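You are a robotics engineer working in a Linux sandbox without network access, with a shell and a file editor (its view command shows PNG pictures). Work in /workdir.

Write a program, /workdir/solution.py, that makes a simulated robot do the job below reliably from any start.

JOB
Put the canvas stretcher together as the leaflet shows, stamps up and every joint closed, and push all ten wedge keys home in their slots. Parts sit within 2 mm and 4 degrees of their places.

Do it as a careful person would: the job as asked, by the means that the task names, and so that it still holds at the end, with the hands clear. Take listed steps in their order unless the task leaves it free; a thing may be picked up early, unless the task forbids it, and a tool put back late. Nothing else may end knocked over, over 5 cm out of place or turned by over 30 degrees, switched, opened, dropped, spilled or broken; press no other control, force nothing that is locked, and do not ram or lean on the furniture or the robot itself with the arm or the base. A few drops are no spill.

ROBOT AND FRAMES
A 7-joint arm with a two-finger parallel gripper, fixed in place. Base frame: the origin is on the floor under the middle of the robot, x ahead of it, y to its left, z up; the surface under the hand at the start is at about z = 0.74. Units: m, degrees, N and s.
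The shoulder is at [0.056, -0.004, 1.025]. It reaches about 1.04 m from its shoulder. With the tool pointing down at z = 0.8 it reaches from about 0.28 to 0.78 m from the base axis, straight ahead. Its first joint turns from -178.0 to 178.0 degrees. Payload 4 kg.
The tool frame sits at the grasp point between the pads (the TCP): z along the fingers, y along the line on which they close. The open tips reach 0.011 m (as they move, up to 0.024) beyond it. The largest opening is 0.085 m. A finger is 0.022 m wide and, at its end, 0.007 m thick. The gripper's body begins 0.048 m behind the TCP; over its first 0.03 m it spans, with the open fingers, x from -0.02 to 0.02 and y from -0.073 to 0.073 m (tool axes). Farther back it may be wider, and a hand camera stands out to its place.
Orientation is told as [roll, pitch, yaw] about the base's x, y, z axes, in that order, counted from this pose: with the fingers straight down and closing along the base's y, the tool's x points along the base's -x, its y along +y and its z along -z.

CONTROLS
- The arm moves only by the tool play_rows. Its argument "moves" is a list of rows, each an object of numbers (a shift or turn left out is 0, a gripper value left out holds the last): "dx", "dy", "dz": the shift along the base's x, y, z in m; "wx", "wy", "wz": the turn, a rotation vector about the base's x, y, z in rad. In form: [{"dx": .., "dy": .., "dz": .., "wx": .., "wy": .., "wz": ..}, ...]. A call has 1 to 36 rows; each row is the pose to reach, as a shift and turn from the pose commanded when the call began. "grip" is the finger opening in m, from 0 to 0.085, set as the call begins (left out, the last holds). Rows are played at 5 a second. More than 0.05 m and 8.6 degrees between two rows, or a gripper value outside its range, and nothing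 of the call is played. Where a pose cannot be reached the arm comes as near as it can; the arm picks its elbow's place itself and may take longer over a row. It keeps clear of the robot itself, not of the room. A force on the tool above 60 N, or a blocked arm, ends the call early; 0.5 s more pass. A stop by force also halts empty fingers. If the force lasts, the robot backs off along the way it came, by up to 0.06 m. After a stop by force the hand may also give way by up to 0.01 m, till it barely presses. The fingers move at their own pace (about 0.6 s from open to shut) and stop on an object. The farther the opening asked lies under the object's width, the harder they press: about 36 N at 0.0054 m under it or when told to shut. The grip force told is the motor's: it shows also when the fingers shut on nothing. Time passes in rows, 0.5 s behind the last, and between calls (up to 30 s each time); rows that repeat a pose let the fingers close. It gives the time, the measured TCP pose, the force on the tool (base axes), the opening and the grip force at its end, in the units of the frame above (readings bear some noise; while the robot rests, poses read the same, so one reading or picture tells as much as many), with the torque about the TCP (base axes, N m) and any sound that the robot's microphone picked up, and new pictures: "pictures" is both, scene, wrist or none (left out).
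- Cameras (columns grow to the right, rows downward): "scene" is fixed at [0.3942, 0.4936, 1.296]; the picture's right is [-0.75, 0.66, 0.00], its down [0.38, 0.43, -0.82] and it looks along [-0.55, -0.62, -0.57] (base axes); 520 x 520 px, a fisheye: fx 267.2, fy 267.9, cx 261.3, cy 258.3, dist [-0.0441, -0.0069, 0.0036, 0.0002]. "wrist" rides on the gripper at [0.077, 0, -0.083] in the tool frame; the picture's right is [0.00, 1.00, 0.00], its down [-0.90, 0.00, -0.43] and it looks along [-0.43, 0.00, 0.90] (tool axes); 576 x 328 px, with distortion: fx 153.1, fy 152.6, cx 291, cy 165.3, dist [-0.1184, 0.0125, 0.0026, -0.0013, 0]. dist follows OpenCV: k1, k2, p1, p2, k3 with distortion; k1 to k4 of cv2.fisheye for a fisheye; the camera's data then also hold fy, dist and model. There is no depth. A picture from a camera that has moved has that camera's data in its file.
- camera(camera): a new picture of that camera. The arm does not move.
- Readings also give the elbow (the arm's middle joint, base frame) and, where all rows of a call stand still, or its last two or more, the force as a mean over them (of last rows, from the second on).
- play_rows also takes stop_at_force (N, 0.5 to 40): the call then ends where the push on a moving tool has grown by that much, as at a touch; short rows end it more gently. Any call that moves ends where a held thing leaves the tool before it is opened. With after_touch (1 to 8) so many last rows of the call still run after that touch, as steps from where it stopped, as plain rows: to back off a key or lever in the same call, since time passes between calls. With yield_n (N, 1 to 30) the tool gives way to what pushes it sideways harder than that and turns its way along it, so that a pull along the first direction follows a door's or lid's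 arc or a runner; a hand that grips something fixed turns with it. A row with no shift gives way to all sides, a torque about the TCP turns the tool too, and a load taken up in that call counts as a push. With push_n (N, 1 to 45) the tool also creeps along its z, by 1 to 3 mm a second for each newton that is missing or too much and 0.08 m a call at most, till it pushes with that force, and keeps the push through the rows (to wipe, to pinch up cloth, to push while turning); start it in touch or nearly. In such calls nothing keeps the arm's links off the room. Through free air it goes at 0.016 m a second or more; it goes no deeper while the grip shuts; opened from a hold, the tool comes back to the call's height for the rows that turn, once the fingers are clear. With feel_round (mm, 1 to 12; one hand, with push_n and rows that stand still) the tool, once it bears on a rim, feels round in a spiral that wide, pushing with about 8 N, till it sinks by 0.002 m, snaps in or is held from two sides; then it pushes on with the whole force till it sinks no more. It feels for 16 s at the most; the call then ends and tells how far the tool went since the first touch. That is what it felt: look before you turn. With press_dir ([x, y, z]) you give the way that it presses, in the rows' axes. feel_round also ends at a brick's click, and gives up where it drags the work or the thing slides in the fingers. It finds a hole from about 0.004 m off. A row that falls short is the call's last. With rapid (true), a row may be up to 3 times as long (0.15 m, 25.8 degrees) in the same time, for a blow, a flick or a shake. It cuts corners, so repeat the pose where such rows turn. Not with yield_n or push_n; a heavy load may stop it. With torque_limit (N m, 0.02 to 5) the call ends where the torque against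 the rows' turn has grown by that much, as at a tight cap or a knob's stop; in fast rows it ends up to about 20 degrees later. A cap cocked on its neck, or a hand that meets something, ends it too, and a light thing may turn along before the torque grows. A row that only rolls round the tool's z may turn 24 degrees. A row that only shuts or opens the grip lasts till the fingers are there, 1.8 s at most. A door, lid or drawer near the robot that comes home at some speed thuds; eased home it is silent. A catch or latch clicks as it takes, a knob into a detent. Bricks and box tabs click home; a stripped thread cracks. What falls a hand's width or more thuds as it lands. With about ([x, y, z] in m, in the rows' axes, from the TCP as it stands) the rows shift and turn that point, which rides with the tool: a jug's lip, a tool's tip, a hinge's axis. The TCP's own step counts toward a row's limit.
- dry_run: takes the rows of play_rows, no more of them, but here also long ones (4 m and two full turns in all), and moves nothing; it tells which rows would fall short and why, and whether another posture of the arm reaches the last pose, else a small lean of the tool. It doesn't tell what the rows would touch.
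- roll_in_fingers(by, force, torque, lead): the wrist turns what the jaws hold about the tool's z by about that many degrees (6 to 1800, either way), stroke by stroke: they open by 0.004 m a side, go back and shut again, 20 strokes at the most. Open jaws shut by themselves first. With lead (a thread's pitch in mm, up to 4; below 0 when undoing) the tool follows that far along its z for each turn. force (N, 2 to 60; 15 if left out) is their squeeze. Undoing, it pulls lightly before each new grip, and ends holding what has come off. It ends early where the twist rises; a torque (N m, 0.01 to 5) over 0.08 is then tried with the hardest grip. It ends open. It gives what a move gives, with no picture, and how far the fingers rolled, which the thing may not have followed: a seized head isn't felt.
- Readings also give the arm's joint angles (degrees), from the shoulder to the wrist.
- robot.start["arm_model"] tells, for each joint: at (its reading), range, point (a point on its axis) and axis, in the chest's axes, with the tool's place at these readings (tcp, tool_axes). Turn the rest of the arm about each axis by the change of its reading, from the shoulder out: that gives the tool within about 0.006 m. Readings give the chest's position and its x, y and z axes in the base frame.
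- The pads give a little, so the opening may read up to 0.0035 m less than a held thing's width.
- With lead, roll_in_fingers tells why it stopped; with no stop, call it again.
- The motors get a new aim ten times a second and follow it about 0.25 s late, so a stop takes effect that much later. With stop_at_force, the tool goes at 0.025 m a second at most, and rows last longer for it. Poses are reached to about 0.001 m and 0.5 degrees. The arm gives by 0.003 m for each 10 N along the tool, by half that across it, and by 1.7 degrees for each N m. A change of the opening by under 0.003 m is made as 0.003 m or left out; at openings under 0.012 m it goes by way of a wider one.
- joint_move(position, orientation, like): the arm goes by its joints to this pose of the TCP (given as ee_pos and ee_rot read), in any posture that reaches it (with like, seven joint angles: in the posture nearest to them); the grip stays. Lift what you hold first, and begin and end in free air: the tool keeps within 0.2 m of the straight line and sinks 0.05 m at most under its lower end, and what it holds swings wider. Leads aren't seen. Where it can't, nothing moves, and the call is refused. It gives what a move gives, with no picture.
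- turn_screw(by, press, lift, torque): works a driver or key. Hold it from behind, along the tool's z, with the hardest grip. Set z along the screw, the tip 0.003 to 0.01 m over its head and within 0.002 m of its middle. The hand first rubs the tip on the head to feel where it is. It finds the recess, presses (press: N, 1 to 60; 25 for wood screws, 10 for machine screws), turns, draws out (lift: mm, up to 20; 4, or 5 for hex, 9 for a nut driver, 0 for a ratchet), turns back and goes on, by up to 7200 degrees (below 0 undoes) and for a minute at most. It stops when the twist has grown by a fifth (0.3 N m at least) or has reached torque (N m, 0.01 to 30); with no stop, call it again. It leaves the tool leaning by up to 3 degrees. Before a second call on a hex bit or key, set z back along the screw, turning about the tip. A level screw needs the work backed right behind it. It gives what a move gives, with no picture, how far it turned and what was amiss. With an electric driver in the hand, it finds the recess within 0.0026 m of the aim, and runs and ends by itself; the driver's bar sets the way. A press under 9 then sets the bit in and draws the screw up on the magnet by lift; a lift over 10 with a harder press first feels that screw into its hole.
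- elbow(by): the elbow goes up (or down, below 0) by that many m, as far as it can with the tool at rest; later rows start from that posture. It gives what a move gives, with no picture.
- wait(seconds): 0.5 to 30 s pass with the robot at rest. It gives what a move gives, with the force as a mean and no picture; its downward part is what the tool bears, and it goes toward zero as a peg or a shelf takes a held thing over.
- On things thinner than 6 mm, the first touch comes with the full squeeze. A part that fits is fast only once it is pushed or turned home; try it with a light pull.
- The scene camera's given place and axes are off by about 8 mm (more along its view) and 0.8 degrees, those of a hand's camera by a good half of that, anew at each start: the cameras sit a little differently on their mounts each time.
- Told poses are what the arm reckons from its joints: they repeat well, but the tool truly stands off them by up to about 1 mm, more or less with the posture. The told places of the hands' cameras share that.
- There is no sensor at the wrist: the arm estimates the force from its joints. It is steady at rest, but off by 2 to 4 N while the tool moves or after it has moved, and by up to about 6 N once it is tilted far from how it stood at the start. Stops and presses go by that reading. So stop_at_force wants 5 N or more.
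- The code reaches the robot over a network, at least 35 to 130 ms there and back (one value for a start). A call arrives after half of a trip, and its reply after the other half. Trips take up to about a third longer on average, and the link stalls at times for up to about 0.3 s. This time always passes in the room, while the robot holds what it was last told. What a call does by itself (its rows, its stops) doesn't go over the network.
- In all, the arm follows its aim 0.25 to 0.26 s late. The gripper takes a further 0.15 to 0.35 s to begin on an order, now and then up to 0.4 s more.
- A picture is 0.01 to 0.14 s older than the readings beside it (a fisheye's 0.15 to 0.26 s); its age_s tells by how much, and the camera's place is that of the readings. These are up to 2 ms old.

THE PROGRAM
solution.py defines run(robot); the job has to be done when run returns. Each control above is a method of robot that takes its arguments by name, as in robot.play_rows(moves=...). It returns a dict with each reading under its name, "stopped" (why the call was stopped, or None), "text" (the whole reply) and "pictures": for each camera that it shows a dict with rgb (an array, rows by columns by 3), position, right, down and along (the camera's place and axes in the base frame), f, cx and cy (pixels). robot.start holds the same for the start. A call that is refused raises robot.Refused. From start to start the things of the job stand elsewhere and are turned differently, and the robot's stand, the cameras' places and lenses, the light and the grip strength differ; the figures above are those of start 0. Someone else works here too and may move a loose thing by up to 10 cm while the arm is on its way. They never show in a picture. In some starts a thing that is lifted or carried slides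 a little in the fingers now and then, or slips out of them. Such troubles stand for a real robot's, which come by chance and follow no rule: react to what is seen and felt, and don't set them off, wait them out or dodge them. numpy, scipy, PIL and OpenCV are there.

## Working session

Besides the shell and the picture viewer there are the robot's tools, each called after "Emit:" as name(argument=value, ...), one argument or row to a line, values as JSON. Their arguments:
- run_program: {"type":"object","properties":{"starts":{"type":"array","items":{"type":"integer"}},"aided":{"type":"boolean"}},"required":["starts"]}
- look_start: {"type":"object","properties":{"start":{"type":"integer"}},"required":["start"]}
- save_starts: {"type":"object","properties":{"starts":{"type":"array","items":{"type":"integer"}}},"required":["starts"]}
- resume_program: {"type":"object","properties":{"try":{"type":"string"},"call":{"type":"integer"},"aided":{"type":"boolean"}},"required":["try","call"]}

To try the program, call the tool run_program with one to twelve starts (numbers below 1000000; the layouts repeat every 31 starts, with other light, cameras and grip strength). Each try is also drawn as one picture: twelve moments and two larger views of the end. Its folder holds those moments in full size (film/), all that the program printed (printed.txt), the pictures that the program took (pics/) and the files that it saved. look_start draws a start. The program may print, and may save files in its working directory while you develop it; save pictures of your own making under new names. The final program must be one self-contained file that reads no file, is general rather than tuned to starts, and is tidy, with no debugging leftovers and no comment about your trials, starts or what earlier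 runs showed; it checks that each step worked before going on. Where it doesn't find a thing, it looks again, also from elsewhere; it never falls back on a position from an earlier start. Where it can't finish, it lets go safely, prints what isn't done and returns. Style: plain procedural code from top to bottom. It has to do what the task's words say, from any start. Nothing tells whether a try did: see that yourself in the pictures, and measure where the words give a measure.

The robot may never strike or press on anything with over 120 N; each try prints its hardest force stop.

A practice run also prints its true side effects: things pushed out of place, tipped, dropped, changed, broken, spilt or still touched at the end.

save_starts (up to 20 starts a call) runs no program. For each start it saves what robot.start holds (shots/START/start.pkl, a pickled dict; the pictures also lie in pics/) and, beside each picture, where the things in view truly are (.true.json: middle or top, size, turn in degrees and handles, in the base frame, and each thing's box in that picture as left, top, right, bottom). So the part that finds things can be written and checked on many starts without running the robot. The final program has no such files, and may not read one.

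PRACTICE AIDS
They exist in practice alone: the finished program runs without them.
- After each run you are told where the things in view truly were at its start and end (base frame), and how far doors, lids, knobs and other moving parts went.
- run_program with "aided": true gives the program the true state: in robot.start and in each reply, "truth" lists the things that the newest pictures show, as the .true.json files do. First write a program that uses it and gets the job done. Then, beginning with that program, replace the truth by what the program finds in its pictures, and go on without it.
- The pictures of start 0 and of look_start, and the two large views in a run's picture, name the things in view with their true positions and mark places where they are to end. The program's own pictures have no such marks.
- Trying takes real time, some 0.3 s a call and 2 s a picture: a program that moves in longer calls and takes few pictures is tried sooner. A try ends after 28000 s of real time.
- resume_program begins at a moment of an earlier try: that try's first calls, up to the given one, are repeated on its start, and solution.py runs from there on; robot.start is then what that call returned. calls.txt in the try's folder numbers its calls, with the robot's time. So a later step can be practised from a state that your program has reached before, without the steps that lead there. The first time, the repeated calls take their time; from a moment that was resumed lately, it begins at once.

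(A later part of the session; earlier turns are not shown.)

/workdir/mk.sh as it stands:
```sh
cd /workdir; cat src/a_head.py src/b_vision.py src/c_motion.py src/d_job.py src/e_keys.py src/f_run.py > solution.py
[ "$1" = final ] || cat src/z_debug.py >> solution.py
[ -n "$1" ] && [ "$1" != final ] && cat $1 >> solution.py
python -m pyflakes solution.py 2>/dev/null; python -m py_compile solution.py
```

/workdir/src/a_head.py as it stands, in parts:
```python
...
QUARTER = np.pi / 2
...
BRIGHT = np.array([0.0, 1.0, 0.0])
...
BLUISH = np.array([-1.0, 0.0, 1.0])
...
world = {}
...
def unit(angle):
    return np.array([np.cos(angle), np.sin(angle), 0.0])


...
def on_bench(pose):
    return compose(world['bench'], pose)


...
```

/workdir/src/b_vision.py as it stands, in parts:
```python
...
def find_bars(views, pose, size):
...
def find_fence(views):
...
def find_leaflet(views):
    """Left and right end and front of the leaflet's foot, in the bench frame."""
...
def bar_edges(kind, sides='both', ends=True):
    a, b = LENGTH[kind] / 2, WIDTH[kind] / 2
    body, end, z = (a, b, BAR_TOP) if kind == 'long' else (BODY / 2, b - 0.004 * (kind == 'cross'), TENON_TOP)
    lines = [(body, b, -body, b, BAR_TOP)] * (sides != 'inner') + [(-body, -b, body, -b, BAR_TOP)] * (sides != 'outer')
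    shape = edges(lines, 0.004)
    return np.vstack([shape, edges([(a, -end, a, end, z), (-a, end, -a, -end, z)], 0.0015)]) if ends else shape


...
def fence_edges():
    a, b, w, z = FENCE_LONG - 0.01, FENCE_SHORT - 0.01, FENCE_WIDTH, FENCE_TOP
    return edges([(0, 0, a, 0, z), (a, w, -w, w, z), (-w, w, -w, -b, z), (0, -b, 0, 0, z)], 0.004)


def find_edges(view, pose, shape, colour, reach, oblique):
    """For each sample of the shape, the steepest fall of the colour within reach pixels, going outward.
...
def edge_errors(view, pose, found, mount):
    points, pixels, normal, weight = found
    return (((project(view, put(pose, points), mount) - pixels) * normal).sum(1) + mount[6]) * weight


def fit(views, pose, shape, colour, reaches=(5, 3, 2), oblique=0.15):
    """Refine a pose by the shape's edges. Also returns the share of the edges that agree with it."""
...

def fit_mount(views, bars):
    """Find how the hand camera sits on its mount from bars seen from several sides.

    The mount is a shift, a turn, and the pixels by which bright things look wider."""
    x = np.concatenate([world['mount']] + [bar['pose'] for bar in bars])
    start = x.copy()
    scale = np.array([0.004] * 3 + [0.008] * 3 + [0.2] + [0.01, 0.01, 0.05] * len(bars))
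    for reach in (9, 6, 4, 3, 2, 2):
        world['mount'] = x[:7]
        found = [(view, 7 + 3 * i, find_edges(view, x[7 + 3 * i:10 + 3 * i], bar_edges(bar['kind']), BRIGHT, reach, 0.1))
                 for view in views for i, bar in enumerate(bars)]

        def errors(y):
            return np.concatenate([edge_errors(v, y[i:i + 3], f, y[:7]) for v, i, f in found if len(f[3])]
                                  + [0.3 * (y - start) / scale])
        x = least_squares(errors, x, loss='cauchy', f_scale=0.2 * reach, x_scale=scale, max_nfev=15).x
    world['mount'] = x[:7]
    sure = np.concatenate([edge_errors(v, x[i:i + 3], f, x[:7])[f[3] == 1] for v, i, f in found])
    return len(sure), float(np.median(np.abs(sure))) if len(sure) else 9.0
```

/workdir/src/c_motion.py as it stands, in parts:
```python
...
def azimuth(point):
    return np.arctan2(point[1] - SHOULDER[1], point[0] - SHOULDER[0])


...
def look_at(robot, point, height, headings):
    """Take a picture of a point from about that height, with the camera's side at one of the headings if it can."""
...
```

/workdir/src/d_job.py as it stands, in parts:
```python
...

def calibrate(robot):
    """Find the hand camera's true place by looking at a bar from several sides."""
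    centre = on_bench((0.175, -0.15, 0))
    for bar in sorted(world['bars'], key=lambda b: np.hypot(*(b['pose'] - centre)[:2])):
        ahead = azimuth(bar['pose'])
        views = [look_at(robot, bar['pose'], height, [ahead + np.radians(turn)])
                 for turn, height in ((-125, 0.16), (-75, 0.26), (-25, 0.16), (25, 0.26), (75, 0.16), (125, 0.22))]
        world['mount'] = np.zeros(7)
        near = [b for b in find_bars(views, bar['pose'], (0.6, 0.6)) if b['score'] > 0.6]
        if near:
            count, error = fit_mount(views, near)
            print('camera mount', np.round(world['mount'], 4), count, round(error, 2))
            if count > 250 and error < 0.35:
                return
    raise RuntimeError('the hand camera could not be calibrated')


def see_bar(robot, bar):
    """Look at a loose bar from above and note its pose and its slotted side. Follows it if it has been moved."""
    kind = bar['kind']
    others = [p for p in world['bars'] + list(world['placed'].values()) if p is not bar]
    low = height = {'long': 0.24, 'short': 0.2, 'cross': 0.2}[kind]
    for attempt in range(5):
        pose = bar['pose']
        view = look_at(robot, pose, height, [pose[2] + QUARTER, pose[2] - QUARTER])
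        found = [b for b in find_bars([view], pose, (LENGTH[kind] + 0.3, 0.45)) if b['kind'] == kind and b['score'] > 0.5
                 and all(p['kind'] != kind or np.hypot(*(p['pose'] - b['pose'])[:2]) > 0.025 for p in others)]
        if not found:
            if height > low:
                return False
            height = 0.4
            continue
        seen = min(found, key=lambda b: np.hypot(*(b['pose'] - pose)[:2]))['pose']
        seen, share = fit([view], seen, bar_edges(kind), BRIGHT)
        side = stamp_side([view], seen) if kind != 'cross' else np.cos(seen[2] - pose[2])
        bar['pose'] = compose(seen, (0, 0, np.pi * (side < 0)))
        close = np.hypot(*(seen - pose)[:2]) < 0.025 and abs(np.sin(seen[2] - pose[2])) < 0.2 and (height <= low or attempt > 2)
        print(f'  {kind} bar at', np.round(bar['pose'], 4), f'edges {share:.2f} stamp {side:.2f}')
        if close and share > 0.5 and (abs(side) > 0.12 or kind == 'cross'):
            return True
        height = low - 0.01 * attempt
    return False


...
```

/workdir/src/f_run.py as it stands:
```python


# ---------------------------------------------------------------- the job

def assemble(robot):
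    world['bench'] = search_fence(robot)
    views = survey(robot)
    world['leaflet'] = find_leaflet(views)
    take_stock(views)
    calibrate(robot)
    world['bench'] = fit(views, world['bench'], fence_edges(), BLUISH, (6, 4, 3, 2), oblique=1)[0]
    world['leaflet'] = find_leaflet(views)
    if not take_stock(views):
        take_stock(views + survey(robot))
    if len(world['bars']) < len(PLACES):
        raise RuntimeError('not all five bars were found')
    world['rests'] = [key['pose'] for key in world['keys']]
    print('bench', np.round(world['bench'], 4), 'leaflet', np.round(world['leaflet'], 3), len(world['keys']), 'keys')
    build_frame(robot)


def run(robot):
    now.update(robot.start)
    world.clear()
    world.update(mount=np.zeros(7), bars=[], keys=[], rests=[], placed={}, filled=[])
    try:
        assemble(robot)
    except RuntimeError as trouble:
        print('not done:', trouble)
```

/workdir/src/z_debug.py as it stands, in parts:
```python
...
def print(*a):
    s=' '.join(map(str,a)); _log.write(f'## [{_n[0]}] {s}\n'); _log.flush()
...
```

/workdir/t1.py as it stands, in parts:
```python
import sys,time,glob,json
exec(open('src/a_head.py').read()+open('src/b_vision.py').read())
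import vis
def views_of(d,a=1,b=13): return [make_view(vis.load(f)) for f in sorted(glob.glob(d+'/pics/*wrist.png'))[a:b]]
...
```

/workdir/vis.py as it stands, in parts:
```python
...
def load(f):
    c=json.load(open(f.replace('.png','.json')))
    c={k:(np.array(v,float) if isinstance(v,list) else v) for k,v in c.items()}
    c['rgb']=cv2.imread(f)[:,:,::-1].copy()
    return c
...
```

Emit:
run_program(
  starts=[1,5],
  aided=true,
)

```text
start 1: the program ran to its end; ended at 188 s after 123 calls; force stops 0; side effects: none; picture: runs/015_start1/film.png
truly, at the start (base frame, m): short stretcher bar middle [0.407, 0.026, 0.75], turned 18.0 degrees; short stretcher bar middle [0.449, -0.415, 0.75], turned 6.0 degrees; crossbar middle [0.38, 0.249, 0.75], turned -98.0 degrees; long stretcher bar middle [0.469, -0.324, 0.75], turned 172.0 degrees; wedge key middle [0.413, 0.407, 0.751], turned 180.0 degrees; wedge key middle [0.396, -0.511, 0.751], turned -20.0 degrees; wedge key middle [0.465, 0.407, 0.751], turned 180.0 degrees; wedge key middle [0.445, -0.528, 0.751], turned -20.0 degrees; wedge key middle [0.517, 0.407, 0.751], turned 180.0 degrees; wedge key middle [0.494, -0.546, 0.751], turned -20.0 degrees; wedge key middle [0.569, 0.407, 0.751], turned 180.0 degrees; wedge key middle [0.543, -0.564, 0.751], turned -20.0 degrees; wedge key middle [0.621, 0.407, 0.751], turned 180.0 degrees; wedge key middle [0.591, -0.581, 0.751], turned -20.0 degrees; long stretcher bar middle [0.57, -0.07, 0.75], turned -90.0 degrees; leaflet middle [0.81, 0.028, 0.873], turned -89.0 degrees
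truly, at the end (base frame, m): short stretcher bar middle [0.302, 0.279, 0.75], turned 79.0 degrees; short stretcher bar middle [0.449, -0.415, 0.75], turned 6.0 degrees; crossbar middle [0.38, 0.249, 0.75], turned -98.0 degrees; long stretcher bar middle [0.469, -0.324, 0.75], turned 172.0 degrees; wedge key middle [0.413, 0.407, 0.751], turned 180.0 degrees; wedge key middle [0.396, -0.511, 0.751], turned -20.0 degrees; wedge key middle [0.465, 0.407, 0.751], turned 180.0 degrees; wedge key middle [0.445, -0.528, 0.751], turned -20.0 degrees; wedge key middle [0.517, 0.407, 0.751], turned 180.0 degrees; wedge key middle [0.494, -0.546, 0.751], turned -20.0 degrees; wedge key middle [0.569, 0.407, 0.751], turned 180.0 degrees; wedge key middle [0.543, -0.564, 0.751], turned -20.0 degrees; wedge key middle [0.621, 0.407, 0.751], turned 180.0 degrees; wedge key middle [0.591, -0.581, 0.751], turned -20.0 degrees; long stretcher bar middle [0.57, -0.07, 0.75], turned -90.0 degrees; leaflet middle [0.81, 0.028, 0.873], turned -89.0 degrees
## [123] not done: the first long bar is not in the corner

start 5: the program ran to its end; ended at 130 s after 68 calls; force stops 0; side effects: none; picture: runs/015_start5/film.png
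truly, at the start (base frame, m): short stretcher bar middle [0.454, 0.568, 0.75], turned -179.0 degrees; short stretcher bar middle [0.385, -0.245, 0.75], turned 174.0 degrees; crossbar middle [0.321, 0.14, 0.75], turned 90.0 degrees; long stretcher bar middle [0.48, -0.467, 0.75], turned -18.0 degrees; wedge key middle [0.23, 0.335, 0.751], turned -163.0 degrees; wedge key middle [0.231, -0.315, 0.751], turned -8.0 degrees; wedge key middle [0.28, 0.351, 0.751], turned -163.0 degrees; wedge key middle [0.283, -0.322, 0.751], turned -8.0 degrees; wedge key middle [0.329, 0.366, 0.751], turned -163.0 degrees; wedge key middle [0.334, -0.329, 0.751], turned -8.0 degrees; wedge key middle [0.379, 0.382, 0.751], turned -163.0 degrees; wedge key middle [0.386, -0.336, 0.751], turned -8.0 degrees; wedge key middle [0.429, 0.397, 0.751], turned -163.0 degrees; wedge key middle [0.437, -0.343, 0.751], turned -8.0 degrees; long stretcher bar middle [0.486, 0.05, 0.75], turned -91.0 degrees; key rest middle [0.328, 0.369, 0.744], turned -73.0 degrees
truly, at the end (base frame, m): short stretcher bar middle [0.454, 0.568, 0.75], turned -179.0 degrees; short stretcher bar middle [0.385, -0.245, 0.75], turned 174.0 degrees; crossbar middle [0.321, 0.14, 0.75], turned 90.0 degrees; long stretcher bar middle [0.48, -0.467, 0.75], turned -18.0 degrees; wedge key middle [0.23, 0.335, 0.751], turned -163.0 degrees; wedge key middle [0.231, -0.315, 0.751], turned -8.0 degrees; wedge key middle [0.28, 0.351, 0.751], turned -163.0 degrees; wedge key middle [0.283, -0.322, 0.751], turned -8.0 degrees; wedge key middle [0.329, 0.366, 0.751], turned -163.0 degrees; wedge key middle [0.334, -0.329, 0.751], turned -8.0 degrees; wedge key middle [0.379, 0.382, 0.751], turned -163.0 degrees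; wedge key middle [0.386, -0.336, 0.751], turned -8.0 degrees; wedge key middle [0.429, 0.397, 0.751], turned -163.0 degrees; wedge key middle [0.437, -0.343, 0.751], turned -8.0 degrees; long stretcher bar middle [0.486, 0.05, 0.75], turned -91.0 degrees; leaflet middle [0.698, 0.093, 0.873], turned -96.0 degrees
## [68] not done: the first long bar is not in the corner
```

```bash
cd /workdir; grep "##" runs/015_start1/log.txt | cut -c1-150; grep "##" runs/015_start5/log.txt | cut -c1-150; ls runs/015_start5/pics/*wrist.png | tail -12
```

```text
## [32] camera mount [ 0.0032  0.0028  0.0029  0.0044  0.0006 -0.0124  0.113 ] 741 0.16
## [32] bench [ 0.5927  0.1088 -1.5599] leaflet [-0.137  0.295  0.124] 10 keys
## [35]   short bar at [0.407  0.0266 0.3272] edges 1.00 stamp 0.45
## [35] laying a short bar aside
## [37]   check [-0.8 -1.3 -0.3] 1.0 64
## [49]   long bar at [ 0.5702 -0.0695 -1.5549] edges 1.00 stamp -0.72
## [51]   check [ 3.5 -2.  -0. ] 0.91 68
## [66]   long bar at [ 0.5709 -0.0694 -1.5545] edges 1.00 stamp -0.74
## [66] first long bar: 3.0 and -3.8 mm from the corner, 0.31 degrees
## [68]   long bar at [ 0.5707 -0.0694 -1.5539] edges 1.00 stamp -0.69
## [70]   check [ 2.6 -1.8 -0.1] 0.91 68
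## [85]   long bar at [ 0.5704 -0.0692 -1.554 ] edges 1.00 stamp -0.68
## [85] first long bar: 2.7 and -4.2 mm from the corner, 0.34 degrees
## [87]   long bar at [ 0.5707 -0.0695 -1.5539] edges 1.00 stamp -0.67
## [89]   check [-9.5 -2.  -0.1] 1.0 68
## [104]   long bar at [ 0.5709 -0.0693 -1.5539] edges 1.00 stamp -0.69
## [104] first long bar: 2.9 and -3.8 mm from the corner, 0.34 degrees
## [106]   long bar at [ 0.5709 -0.0697 -1.5536] edges 1.00 stamp -0.66
## [108]   check [ 2.4 -2.  -0.1] 0.93 68
## [123]   long bar at [ 0.5708 -0.0695 -1.5543] edges 1.00 stamp -0.69
## [123] first long bar: 3.0 and -3.9 mm from the corner, 0.33 degrees
## [123] not done: the first long bar is not in the corner
## [32] camera mount [ 0.0061  0.0025  0.011   0.0075  0.0275 -0.0706  0.0006] 897 0.12
## [49] bench [ 0.5325  0.2647 -1.4959] leaflet [-0.029  0.391  0.036] 9 keys
## [51]   long bar at [ 0.4871  0.0512 -1.509 ] edges 1.00 stamp -0.67
## [53]   check [-2.   5.5  0.3] 0.67 64
## [53]   the bar has been moved
## [56]   long bar at [ 0.4869  0.0506 -1.5093] edges 1.00 stamp -0.71
## [58]   check [-2.   5.7  0.4] 0.6 63
## [58]   the bar has been moved
## [61]   long bar at [ 0.4869  0.0504 -1.5111] edges 1.00 stamp -0.69
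## [63]   check [-1.3  5.3  0.3] 0.75 63
## [63]   the bar has been moved
## [66]   long bar at [ 0.4866  0.0504 -1.5089] edges 1.00 stamp -0.71
## [68]   check [-0.8  5.8  0.5] 0.71 63
## [68]   the bar has been moved
## [68] not done: the first long bar is not in the corner
runs/015_start5/pics/054_wrist.png
runs/015_start5/pics/056_wrist.png
runs/015_start5/pics/058_wrist.png
runs/015_start5/pics/061_wrist.png
runs/015_start5/pics/064_wrist.png
runs/015_start5/pics/066_wrist.png
runs/015_start5/pics/070_wrist.png
runs/015_start5/pics/072_wrist.png
runs/015_start5/pics/076_wrist.png
runs/015_start5/pics/078_wrist.png
runs/015_start5/pics/082_wrist.png
runs/015_start5/pics/084_wrist.png
```

```bash
cd /workdir; python - <<'E'
s=open('src/b_vision.py').read()
a=s.index("def fit_mount")
s=s[:a]+'''def fit_mount(views, bars):
    """Find how the hand camera sits on its mount from bars seen from several places and sides.

    The mount is a shift, a turn, and the pixels by which bright things look wider."""
    x = np.concatenate([world['mount']] + [bar['pose'] for bar in bars])
    start = x.copy()
    scale = np.array([0.004] * 3 + [0.008] * 3 + [0.2] + [0.01, 0.01, 0.05] * len(bars))
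    for reach in (9, 6, 4, 3, 2, 2):
        world['mount'], found = x[:7], []
        for view in views:
            each = [find_edges(view, pose, bar_edges(bar['kind']), BRIGHT, reach, 0.1)
                    for bar, pose in zip(bars, x[7:].reshape(-1, 3))]
            owner = np.repeat(np.arange(len(bars)), [len(f[3]) for f in each])
            found.append((view, owner, [np.concatenate(column) for column in zip(*each)]))

        def errors(y):
            return np.concatenate([edge_errors(v, y[7:].reshape(-1, 3)[owner].T, f, y[:7]) for v, owner, f in found]
                                  + [0.3 * (y - start) / scale])
        x = least_squares(errors, x, loss='cauchy', f_scale=0.2 * reach, x_scale=scale, max_nfev=12).x
    world['mount'] = x[:7]
    sure = errors(x)[:-len(x)][np.concatenate([f[3] for _, _, f in found]) == 1]
    for bar, pose in zip(bars, x[7:].reshape(-1, 3)):
        bar['pose'] = pose
    return len(sure), float(np.median(np.abs(sure))) if len(sure) else 9.0
'''
open('src/b_vision.py','w').write(s)
E
cat > t2.py <<'E'
from t1 import *
import t1
for d in ('runs/015_start1','runs/015_start5','runs/014_start1','runs/014_start5'):
    V=views_of(d,1,19); world['mount']=np.zeros(7)
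    world['bench']=find_fence(V[:4]); world['leaflet']=find_leaflet(V[4:12])
    B=find_bars(V[4:12],on_bench((0.175,-0.02,0)),(1.45,0.75))[:5]
    t=time.time(); r=fit_mount(V[4:18],B); print(d,r,world['mount'].round(4),time.time()-t)
    for b in B: print('   ',b['kind'],b['pose'][:2].round(4),np.degrees(b['pose'][2]).round(2))
    print('   bench',fit(V[4:12], world['bench'], fence_edges(), BLUISH, (6, 4, 3, 2), oblique=1))
E
python t2.py; grep -c PIC runs/015_start5/log.txt; python - <<'E'
import json,glob
for s in(1,5):
    for f in glob.glob(f'/workdir/shots/{s}/pics/*scene*.true.json'):
        for t in json.load(open(f)):
            if 'bar' in t['name'] or 'fence' in t['name']: print(s,{k:v for k,v in t.items() if k!='box'})
E
```

```text
runs/015_start1 (2525, 0.15715127288021677) [ 0.003   0.0024  0.0027  0.002  -0.005   0.0005  0.0848] 4.241421699523926
    cross [0.379  0.2493] 81.56
    short [0.4071 0.0266] 17.74
    long [ 0.5704 -0.0692] 90.0
    short [ 0.45  -0.415] 5.87
    short [ 0.5278 -0.3313] 172.46
   bench (array([ 0.59055699,  0.10680533, -1.56706094]), np.float64(0.3658653846153846))
runs/015_start5 (2267, 0.12692410525969458) [ 0.0053  0.0028  0.011   0.0066 -0.0035 -0.0031  0.0609] 3.9941625595092773
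    short [0.4543 0.5706] 0.8
    cross [0.3214 0.1407] 89.99
    long [0.4871 0.0508] 89.21
    short [ 0.5373 -0.4855] 162.24
    cross [ 0.407 -0.252] 174.11
   bench (array([ 0.54123463,  0.2567049 , -1.57051551]), np.float64(0.4043269230769231))
runs/014_start1 (3009, 0.1553872957412514) [ 0.0029  0.0023  0.003   0.0027 -0.0052  0.0009 -0.0255] 3.6427741050720215
    cross [0.3791 0.2494] 81.71
    short [0.4072 0.0267] 17.7
    long [ 0.5705 -0.0692] 90.04
    short [ 0.45   -0.4148] 5.79
    short [ 0.5294 -0.3313] 172.42
   bench (array([ 0.59070731,  0.10703298, -1.56717997]), np.float64(0.35865384615384616))
runs/014_start5 (2368, 0.1510602705785008) [ 0.0054  0.0024  0.0112  0.0057 -0.004  -0.0029  0.0403] 3.5735113620758057
    short [0.4543 0.5704] 0.62
    cross [0.3215 0.1408] 89.97
    long [0.4868 0.0508] 89.23
    short [ 0.5373 -0.4852] 162.23
    cross [ 0.4069 -0.252 ] 173.89
   bench (array([ 0.54093534,  0.25666968, -1.5704931 ]), np.float64(0.3870192307692308))
32Traceback (most recent call last):
  File "<stdin>", line 5, in <module>
TypeError: string indices must be integers, not 'str'
```

```bash
cd /workdir; sed -i 's/V\[:4\]/V[:2]/; s/V\[4:12\]/V[2:10]/g; s/V\[4:18\]/V[2:16]/' t2.py; python t2.py; python - <<'E'
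s=open('/workdir/src/d_job.py').read()
a=s.index("def calibrate"); b=s.index("def see_bar")
s=s[:a]+'''def calibrate(robot, far_views):
    """Find the hand camera's true place by looking at the bars from several places and sides."""
    centre = on_bench((0.175, -0.15, 0))
    for bar in sorted(world['bars'], key=lambda b: np.hypot(*(b['pose'] - centre)[:2])):
        ahead = azimuth(bar['pose'])
        views = [look_at(robot, bar['pose'] + aside * unit(ahead + np.radians(turn) + QUARTER), height, [ahead + np.radians(turn)])
                 for turn, height, aside in ((-125, 0.16, 0.05), (-75, 0.26, -0.05), (-25, 0.16, 0.06),
                                             (25, 0.26, -0.06), (75, 0.16, 0.05), (125, 0.22, -0.05))]
        world['mount'] = np.zeros(7)
        count, error = fit_mount(far_views + views, [dict(b) for b in world['bars'] if b['score'] > 0.5])
        print('camera mount', np.round(world['mount'], 4), count, round(error, 2))
        if count > 800 and error < 0.3 and np.abs(world['mount'][3:6]).max() < 0.035:
            return
    raise RuntimeError('the hand camera could not be calibrated')


'''+s[b:]
open('/workdir/src/d_job.py','w').write(s)
s=open('/workdir/src/f_run.py').read()
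s=s.replace("calibrate(robot)","calibrate(robot, views)")
open('/workdir/src/f_run.py','w').write(s)
E
bash mk.sh
```

```text
runs/015_start1 (3093, 0.12999486304119276) [ 0.0029  0.0028  0.0026  0.0034 -0.0047  0.0007  0.0843] 2.94291090965271
    long [ 0.4704 -0.3237] 172.38
    cross [0.3793 0.2495] 81.69
    long [ 0.5708 -0.0693] 89.99
    short [ 0.4502 -0.4151] 5.81
    short [0.4074 0.0267] 17.73
   bench (array([ 0.59112082,  0.10710371, -1.56827536]), np.float64(0.41394230769230766))
runs/015_start5 (2656, 0.11902929503301929) [ 0.0054  0.0027  0.011   0.006  -0.0037 -0.003   0.0687] 3.314615488052368
    long [0.487  0.0508] 89.18
    short [0.4544 0.5705] 0.82
    long [ 0.481  -0.4673] 162.2
    short [ 0.3854 -0.245 ] 173.87
    cross [0.3214 0.1407] 89.99
   bench (array([ 0.54090918,  0.25694568, -1.5705793 ]), np.float64(0.4966346153846154))
runs/014_start1 (3090, 0.123031369460668) [ 0.0028  0.0026  0.0026  0.0032 -0.0046  0.0007  0.072 ] 3.5111520290374756
    long [ 0.4706 -0.3237] 172.39
    cross [0.3792 0.2495] 81.79
    long [ 0.5708 -0.0693] 90.03
    short [ 0.4502 -0.415 ] 5.77
    short [0.4073 0.0267] 17.72
   bench (array([ 0.59115037,  0.10717985, -1.56842731]), np.float64(0.4096153846153846))
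runs/014_start5 (2652, 0.12335618841674063) [ 0.0053  0.0026  0.0109  0.0058 -0.0036 -0.003   0.077 ] 3.467928647994995
    long [0.487  0.0509] 89.19
    short [0.4545 0.5704] 0.75
    long [ 0.4811 -0.4672] 162.19
    short [ 0.3856 -0.2449] 173.91
    cross [0.3215 0.1407] 89.99
   bench (array([ 0.54083262,  0.25708137, -1.56998958]), np.float64(0.49903846153846154))
```

Emit:
run_program(
  starts=[1,5],
  aided=true,
)

```text
start 1: the program ran to its end; ended at 372 s after 250 calls; force stops 0; side effects: none; picture: runs/016_start1/film.png
truly, at the start (base frame, m): short stretcher bar middle [0.407, 0.026, 0.75], turned 18.0 degrees; short stretcher bar middle [0.449, -0.415, 0.75], turned 6.0 degrees; crossbar middle [0.38, 0.249, 0.75], turned -98.0 degrees; long stretcher bar middle [0.469, -0.324, 0.75], turned 172.0 degrees; wedge key middle [0.413, 0.407, 0.751], turned 180.0 degrees; wedge key middle [0.396, -0.511, 0.751], turned -20.0 degrees; wedge key middle [0.465, 0.407, 0.751], turned 180.0 degrees; wedge key middle [0.445, -0.528, 0.751], turned -20.0 degrees; wedge key middle [0.517, 0.407, 0.751], turned 180.0 degrees; wedge key middle [0.494, -0.546, 0.751], turned -20.0 degrees; wedge key middle [0.569, 0.407, 0.751], turned 180.0 degrees; wedge key middle [0.543, -0.564, 0.751], turned -20.0 degrees; wedge key middle [0.621, 0.407, 0.751], turned 180.0 degrees; wedge key middle [0.591, -0.581, 0.751], turned -20.0 degrees; long stretcher bar middle [0.57, -0.07, 0.75], turned -90.0 degrees; leaflet middle [0.81, 0.028, 0.873], turned -89.0 degrees
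truly, at the end (base frame, m): short stretcher bar middle [0.471, 0.085, 0.75], turned 0.0 degrees; short stretcher bar middle [0.47, -0.224, 0.75], turned 180.0 degrees; crossbar middle [0.471, -0.07, 0.75], turned -180.0 degrees; long stretcher bar middle [0.371, -0.07, 0.75], turned 90.0 degrees; wedge key middle [0.413, 0.407, 0.751], turned 180.0 degrees; wedge key middle [0.396, -0.511, 0.751], turned -20.0 degrees; wedge key middle [0.465, 0.407, 0.751], turned 180.0 degrees; wedge key middle [0.445, -0.528, 0.751], turned -20.0 degrees; wedge key middle [0.517, 0.407, 0.751], turned 180.0 degrees; wedge key middle [0.494, -0.546, 0.751], turned -20.0 degrees; wedge key middle [0.569, 0.407, 0.751], turned 180.0 degrees; wedge key middle [0.543, -0.564, 0.751], turned -20.0 degrees; wedge key middle [0.621, 0.407, 0.751], turned 180.0 degrees; wedge key middle [0.591, -0.581, 0.751], turned -20.0 degrees; long stretcher bar middle [0.57, -0.07, 0.75], turned -90.0 degrees; leaflet middle [0.81, 0.028, 0.873], turned -89.0 degrees
## [250] frame: the worst bar is 1.1 mm from its place

start 5: the program ran to its end; ended at 376 s after 252 calls; force stops 0; side effects: none; picture: runs/016_start5/film.png
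truly, at the start (base frame, m): short stretcher bar middle [0.454, 0.568, 0.75], turned -179.0 degrees; short stretcher bar middle [0.385, -0.245, 0.75], turned 174.0 degrees; crossbar middle [0.321, 0.14, 0.75], turned 90.0 degrees; long stretcher bar middle [0.48, -0.467, 0.75], turned -18.0 degrees; wedge key middle [0.23, 0.335, 0.751], turned -163.0 degrees; wedge key middle [0.231, -0.315, 0.751], turned -8.0 degrees; wedge key middle [0.28, 0.351, 0.751], turned -163.0 degrees; wedge key middle [0.283, -0.322, 0.751], turned -8.0 degrees; wedge key middle [0.329, 0.366, 0.751], turned -163.0 degrees; wedge key middle [0.334, -0.329, 0.751], turned -8.0 degrees; wedge key middle [0.379, 0.382, 0.751], turned -163.0 degrees; wedge key middle [0.386, -0.336, 0.751], turned -8.0 degrees; wedge key middle [0.429, 0.397, 0.751], turned -163.0 degrees; wedge key middle [0.437, -0.343, 0.751], turned -8.0 degrees; long stretcher bar middle [0.486, 0.05, 0.75], turned -91.0 degrees; key rest middle [0.328, 0.369, 0.744], turned -73.0 degrees
truly, at the end (base frame, m): short stretcher bar middle [0.421, 0.235, 0.75], turned 0.0 degrees; short stretcher bar middle [0.42, -0.075, 0.75], turned -180.0 degrees; crossbar middle [0.421, 0.08, 0.75], turned 0.0 degrees; long stretcher bar middle [0.321, 0.08, 0.75], turned 90.0 degrees; wedge key middle [0.23, 0.335, 0.751], turned -163.0 degrees; wedge key middle [0.231, -0.315, 0.751], turned -8.0 degrees; wedge key middle [0.28, 0.351, 0.751], turned -163.0 degrees; wedge key middle [0.283, -0.322, 0.751], turned -8.0 degrees; wedge key middle [0.329, 0.366, 0.751], turned -163.0 degrees; wedge key middle [0.334, -0.329, 0.751], turned -8.0 degrees; wedge key middle [0.379, 0.382, 0.751], turned -163.0 degrees; wedge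 key middle [0.386, -0.336, 0.751], turned -8.0 degrees; wedge key middle [0.429, 0.397, 0.751], turned -163.0 degrees; wedge key middle [0.437, -0.343, 0.751], turned -8.0 degrees; long stretcher bar middle [0.52, 0.08, 0.75], turned -90.0 degrees; key rest middle [0.328, 0.369, 0.744], turned -73.0 degrees
## [252] frame: the worst bar is 0.6 mm from its place
```

```bash
cd /workdir; for s in 1 5; do grep "##" runs/016_start$s/log.txt | cut -c4-110 | sed -n '1,200p'; echo; done; ls runs/016_start1/*.pkl
```

```text
[32] camera mount [ 0.0028  0.0028  0.0028  0.0034 -0.0049  0.0011  0.0504] 2983 0.13
[32] bench [ 0.591   0.1071 -1.5683] leaflet [-0.141  0.291  0.124] 10 keys
[35]   short bar at [0.407  0.0267 0.3107] edges 1.00 stamp 0.49
[35] laying a short bar aside
[37]   check [-0.6 -0.2 -0.2] 1.0 64
[49]   long bar at [ 0.5702 -0.0696 -1.5675] edges 1.00 stamp -0.68
[51]   check [ 0.1 -0.5 -0.2] 1.0 68
[70]   long bar at [ 0.5701 -0.0695 -1.5657] edges 1.00 stamp -0.70
[70] first long bar: 1.5 and -1.3 mm from the corner, 0.15 degrees
[72]   short bar at [ 0.4491 -0.415   0.1014] edges 1.00 stamp 0.50
[74]   check [ 0.3  0.2 -0.2] 1.0 66
[87]   short bar at [ 0.4178 -0.2272  3.1412] edges 1.00 stamp -0.57
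[91]   check [ 1.1  0.  -0.2] 1.0 64
[106] right bar: -1.1 mm short of its place
[111]   short bar at [0.3    0.2808 1.3627] edges 1.00 stamp 0.46
[113]   check [-0.4 -0.8 -0.2] 0.98 65
[125]   short bar at [0.4178 0.0672 0.0039] edges 1.00 stamp 0.50
[129]   check [-1.1 -0.2 -0.1] 0.97 66
[144] left bar: -1.5 mm short of its place
[149]   cross bar at [0.3793 0.2492 1.4265] edges 1.00 stamp 1.00
[151]   check [-0.8  0.1 -0.3] 1.0 54
[163]   cross bar at [ 0.437  -0.0706  0.0019] edges 1.00 stamp 1.00
[167]   check [-1.5 -1.6  1.3] 0.97 34
[182] middle bar: -0.6 mm short of its place
[187]   long bar at [ 0.4699 -0.324   3.0085] edges 1.00 stamp 0.67
[189]   check [-1.4  0.1 -0.2] 1.0 64
[201]   long bar at [ 0.3187 -0.0705  1.5753] edges 1.00 stamp 0.60
[203] tenons at 20.7, 177.7 and 335.2 mm
[205]   check [ 0.3 -0.7 -0.2] 1.0 88
[227] second long bar: -0.3 mm short of its place
[250]   far 0.0 0.0 0.00
[250]   right 0.0 -0.2 -0.06
[250]   left 0.0 0.5 -0.28
[250]   middle 0.0 0.1 -0.18
[250]   near 0.7 0.1 -0.02
[250] frame: the worst bar is 1.1 mm from its place

[32] camera mount [ 0.0054  0.0025  0.0108  0.0056 -0.0037 -0.0031  0.088 ] 2450 0.12
[32] bench [ 0.5408  0.2571 -1.5695] leaflet [-0.057  0.367  0.044] 10 keys
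[34]   long bar at [ 0.4864  0.0507 -1.5831] edges 1.00 stamp -0.75
[36]   check [ 0.  -0.1 -0.1] 1.0 64
[55]   long bar at [ 0.5212  0.0794 -1.5684] edges 0.98 stamp -0.70
[57]   long bar at [ 0.521   0.0805 -1.5668] edges 0.99 stamp -0.69
[57] first long bar: 1.6 and -0.1 mm from the corner, 0.15 degrees
[59]   short bar at [ 0.3849 -0.2452  3.0342] edges 1.00 stamp 0.59
[61]   check [ 0.2  0.1 -0.1] 1.0 64
[73]   short bar at [ 0.3672 -0.0752 -3.1352] edges 1.00 stamp -0.58
[77]   check [ 0.4  0.1 -0.2] 1.0 64
[92] right bar: 0.2 mm short of its place
[97]   cross bar at [0.3214 0.1408 1.5709] edges 1.00 stamp 1.00
[97] laying a cross bar aside
[99]   check [-0.7 -0.4  0.2] 0.98 42
[111]   short bar at [ 0.4544  0.5686 -3.1283] edges 1.00 stamp -0.54
[113]   check [ 0.1 -0.1 -0.1] 1.0 64
[126]   short bar at [ 0.3659  0.2176 -0.001 ] edges 1.00 stamp 0.51
[130]   check [-0.1 -0.1 -0.1] 1.0 64
[145] left bar: -0.3 mm short of its place
[150]   cross bar at [0.3102 0.4469 0.2612] edges 1.00 stamp 1.00
[152]   check [-0.4 -0.2 -0.2] 1.0 52
[164]   cross bar at [ 0.3865  0.0804 -0.0061] edges 1.00 stamp 1.00
[168]   check [-1.4 -0.7  0.1] 0.97 33
[183] middle bar: -0.8 mm short of its place
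[188]   long bar at [ 0.4795 -0.4671 -0.3069] edges 1.00 stamp -0.65
[190]   check [-0.  -0.3 -0.3] 1.0 58
[202]   long bar at [0.2683 0.0806 1.575 ] edges 1.00 stamp 0.70
[205] tenons at 20.4, 176.4 and 332.6 mm
[207]   check [-0.  -0.7  0. ] 1.0 76
[229] second long bar: -0.3 mm short of its place
[252]   far -0.0 -0.0 0.00
[252]   right 0.0 0.4 -0.03
[252]   left 0.0 0.4 0.03
[252]   middle 0.0 -0.1 0.13
[252]   near -0.0 -0.1 -0.16
[252] frame: the worst bar is 0.6 mm from its place

runs/016_start1/w_0032_build_frame.pkl
runs/016_start1/w_0070_join_bar.pkl
runs/016_start1/w_0109_join_bar.pkl
runs/016_start1/w_0147_join_bar.pkl
runs/016_start1/w_0185_close_frame.pkl
runs/016_start1/w_0230_tighten.pkl
runs/016_start1/w_end.pkl
```

View /workdir/runs/016_start1/film.png

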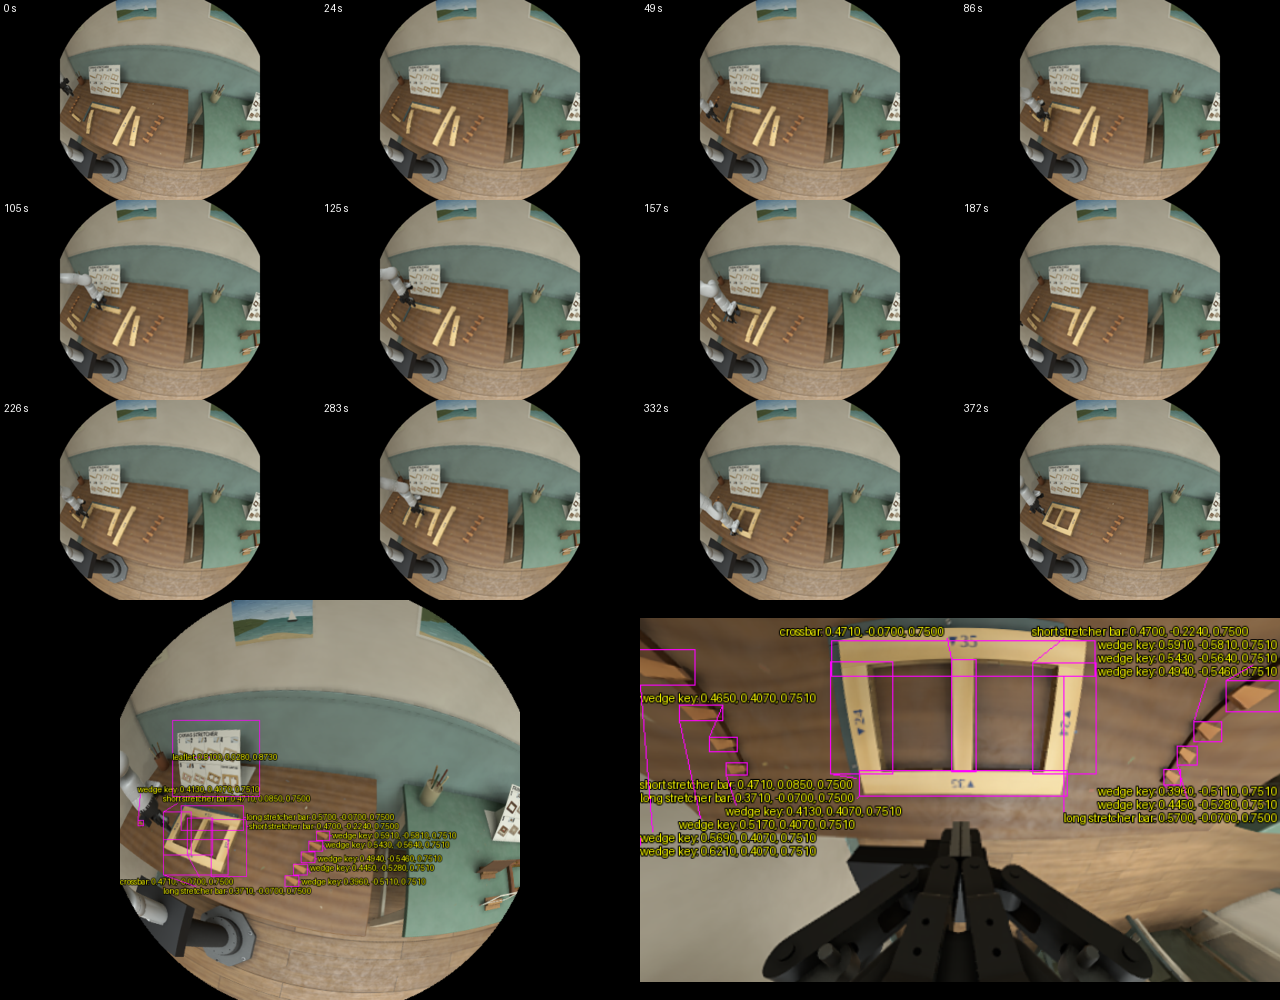

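```bash
cd /workdir; ls runs | head -30; cat m6.py; cat base.py | head -80
```

```text
002_start1
003_start1
004_start1
005_start1
006_start1
007_start1
008_start1
009_start1
010_start1
011_start1
012_start5
013_start0
013_start10
013_start11
013_start14
013_start15
013_start2
013_start3
013_start4
013_start6
013_start8
014_start1
014_start5
015_start1
015_start5
016_start1
016_start5
from vis import *
for d in sorted(glob.glob('runs/01[23]_*')):
    cs=[load(f) for f in sorted(glob.glob(d+'/pics/*wrist.png'))[1:13]]
    T=json.load(open(d+'/truth.json'))
    def col(P):
        best=None
        for c in cs:
            m=project(c,np.array(P)); 
            if m[:,0].min()>5 and m[:,0].max()<570 and m[:,1].min()>3 and m[:,1].max()<180:
                dd=np.linalg.norm(np.mean(P,0)-c['position'])
                if best is None or dd<best[0]: best=(dd,np.array([c['rgb'][int(v+.5),int(u+.5)] for u,v in m],float))
        return None if best is None else best[1]
    out={'bar':[],'key':[],'tab':[],'tabk':[]}
    for t in T:
        a=np.radians(t['yaw']);ex=np.array([np.cos(a),np.sin(a),0]);ey=np.array([-ex[1],ex[0],0]);c=np.array(t['centre'])
        if 'bar' in t['name']:
            x=col([c+ex*s+[0,0,.01] for s in (-.06,-.05,.05,.06)]+[c+ex*s+ey*w for s in (-.05,.05) for w in (-.036,.036)])
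            if x is not None: out['bar'].append(np.log(np.median(x[:4],0)/np.median(x[4:],0))); out['tab'].append(np.median(x[4:],0))
        if t['name']=='wedge key':
            x=col([c+ey*s for s in (-.01,-.005,0,.005)]+[c+ey*s+ex*w for s in (-.04,.04) for w in (-.01,.01)])
            if x is not None: out['key'].append(np.log(np.median(x[:4],0)/np.median(x[4:],0)))
    print(d[5:],'tab',np.median(out['tab'],0),'bar',np.min(out['bar'],0).round(2),np.max(out['bar'],0).round(2),'key',np.min(out['key'],0).round(2),np.median(out['key'],0).round(2), [ (t['size']) for t in T if t['name']=='key rest'][:1],cs[0]['f'].__round__(0),np.round(cs[0]['dist'],3))
import numpy as np, cv2, pickle
from scipy.spatial.transform import Rotation as Rot
R0=np.diag([-1.,1.,-1.])
def tool_R(rot): return Rot.from_euler('xyz',rot,degrees=True).as_matrix()@R0
def rot_of(R): return Rot.from_matrix(R@R0.T).as_euler('xyz',degrees=True)
def row(d,w=(0,0,0)): return dict(zip(('dx','dy','dz','wx','wy','wz'),map(float,np.r_[d,w])))
class Arm:
    def __init__(s,robot):
        s.r=robot; s.last=robot.start
    @property
    def p(s): return np.array(s.last['ee_pos'],float)
    @property
    def R(s): return tool_R(s.last['ee_rot'])
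    def show(s,t=''):
        l=s.last; print(t,l['clock'],l['ee_pos'],l['ee_rot'],'F',l['contact_force'],'M',l['moment'],'op',l['opening'],l['grasp_force'],(l['stopped'] or '')[:50], l.get('sound') or '', [int(j) for j in l['joint angles']])
    def play(s,rows,t='',**kw):
        s.last=s.r.play_rows(moves=rows,**kw); s.show(t); return s.last
    def go(s,p,yaw=None,step=0.045,hold=0,**kw):
        p=np.array(p,float); y0=s.last['ee_rot'][2]
        if yaw is None: yaw=y0
        dy=(yaw-y0+180)%360-180
        daz=(np.degrees(np.arctan2(p[1],p[0]-0.06)-np.arctan2(s.p[1],s.p[0]-0.06))+180)%360-180
        j=s.last['joint angles'][6]+dy-daz
        if abs(dy)>20 and abs(j)>185: dy-=360*np.sign(j)
        d=p-s.p
        n=int(max(1,np.ceil(np.linalg.norm(d)/step),np.ceil(abs(dy)/8.3)))
        if n>34:
            s.go(s.p+d/2,y0+dy/2,step); return s.go(p,yaw,step,hold,**kw)
        r0=np.array(s.last['ee_rot'],float)
        rows=[]
        for i in range(n):
            f=(i+1)/n
            rows.append(row(d*f,Rot.from_matrix(tool_R([r0[0]*(1-f),r0[1]*(1-f),y0+dy*f])@s.R.T).as_rotvec()))
        return s.play(rows+rows[-1:]*hold,'go %s %.1f ->'%(p.round(4),yaw),**kw)
    def by(s,d,n=1,hold=0,**kw):
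        rows=[row(np.array(d)*(i+1)/n) for i in range(n)]
        return s.play(rows+rows[-1:]*hold,'by %s ->'%(np.array(d)*1000).round(2),**kw)
```

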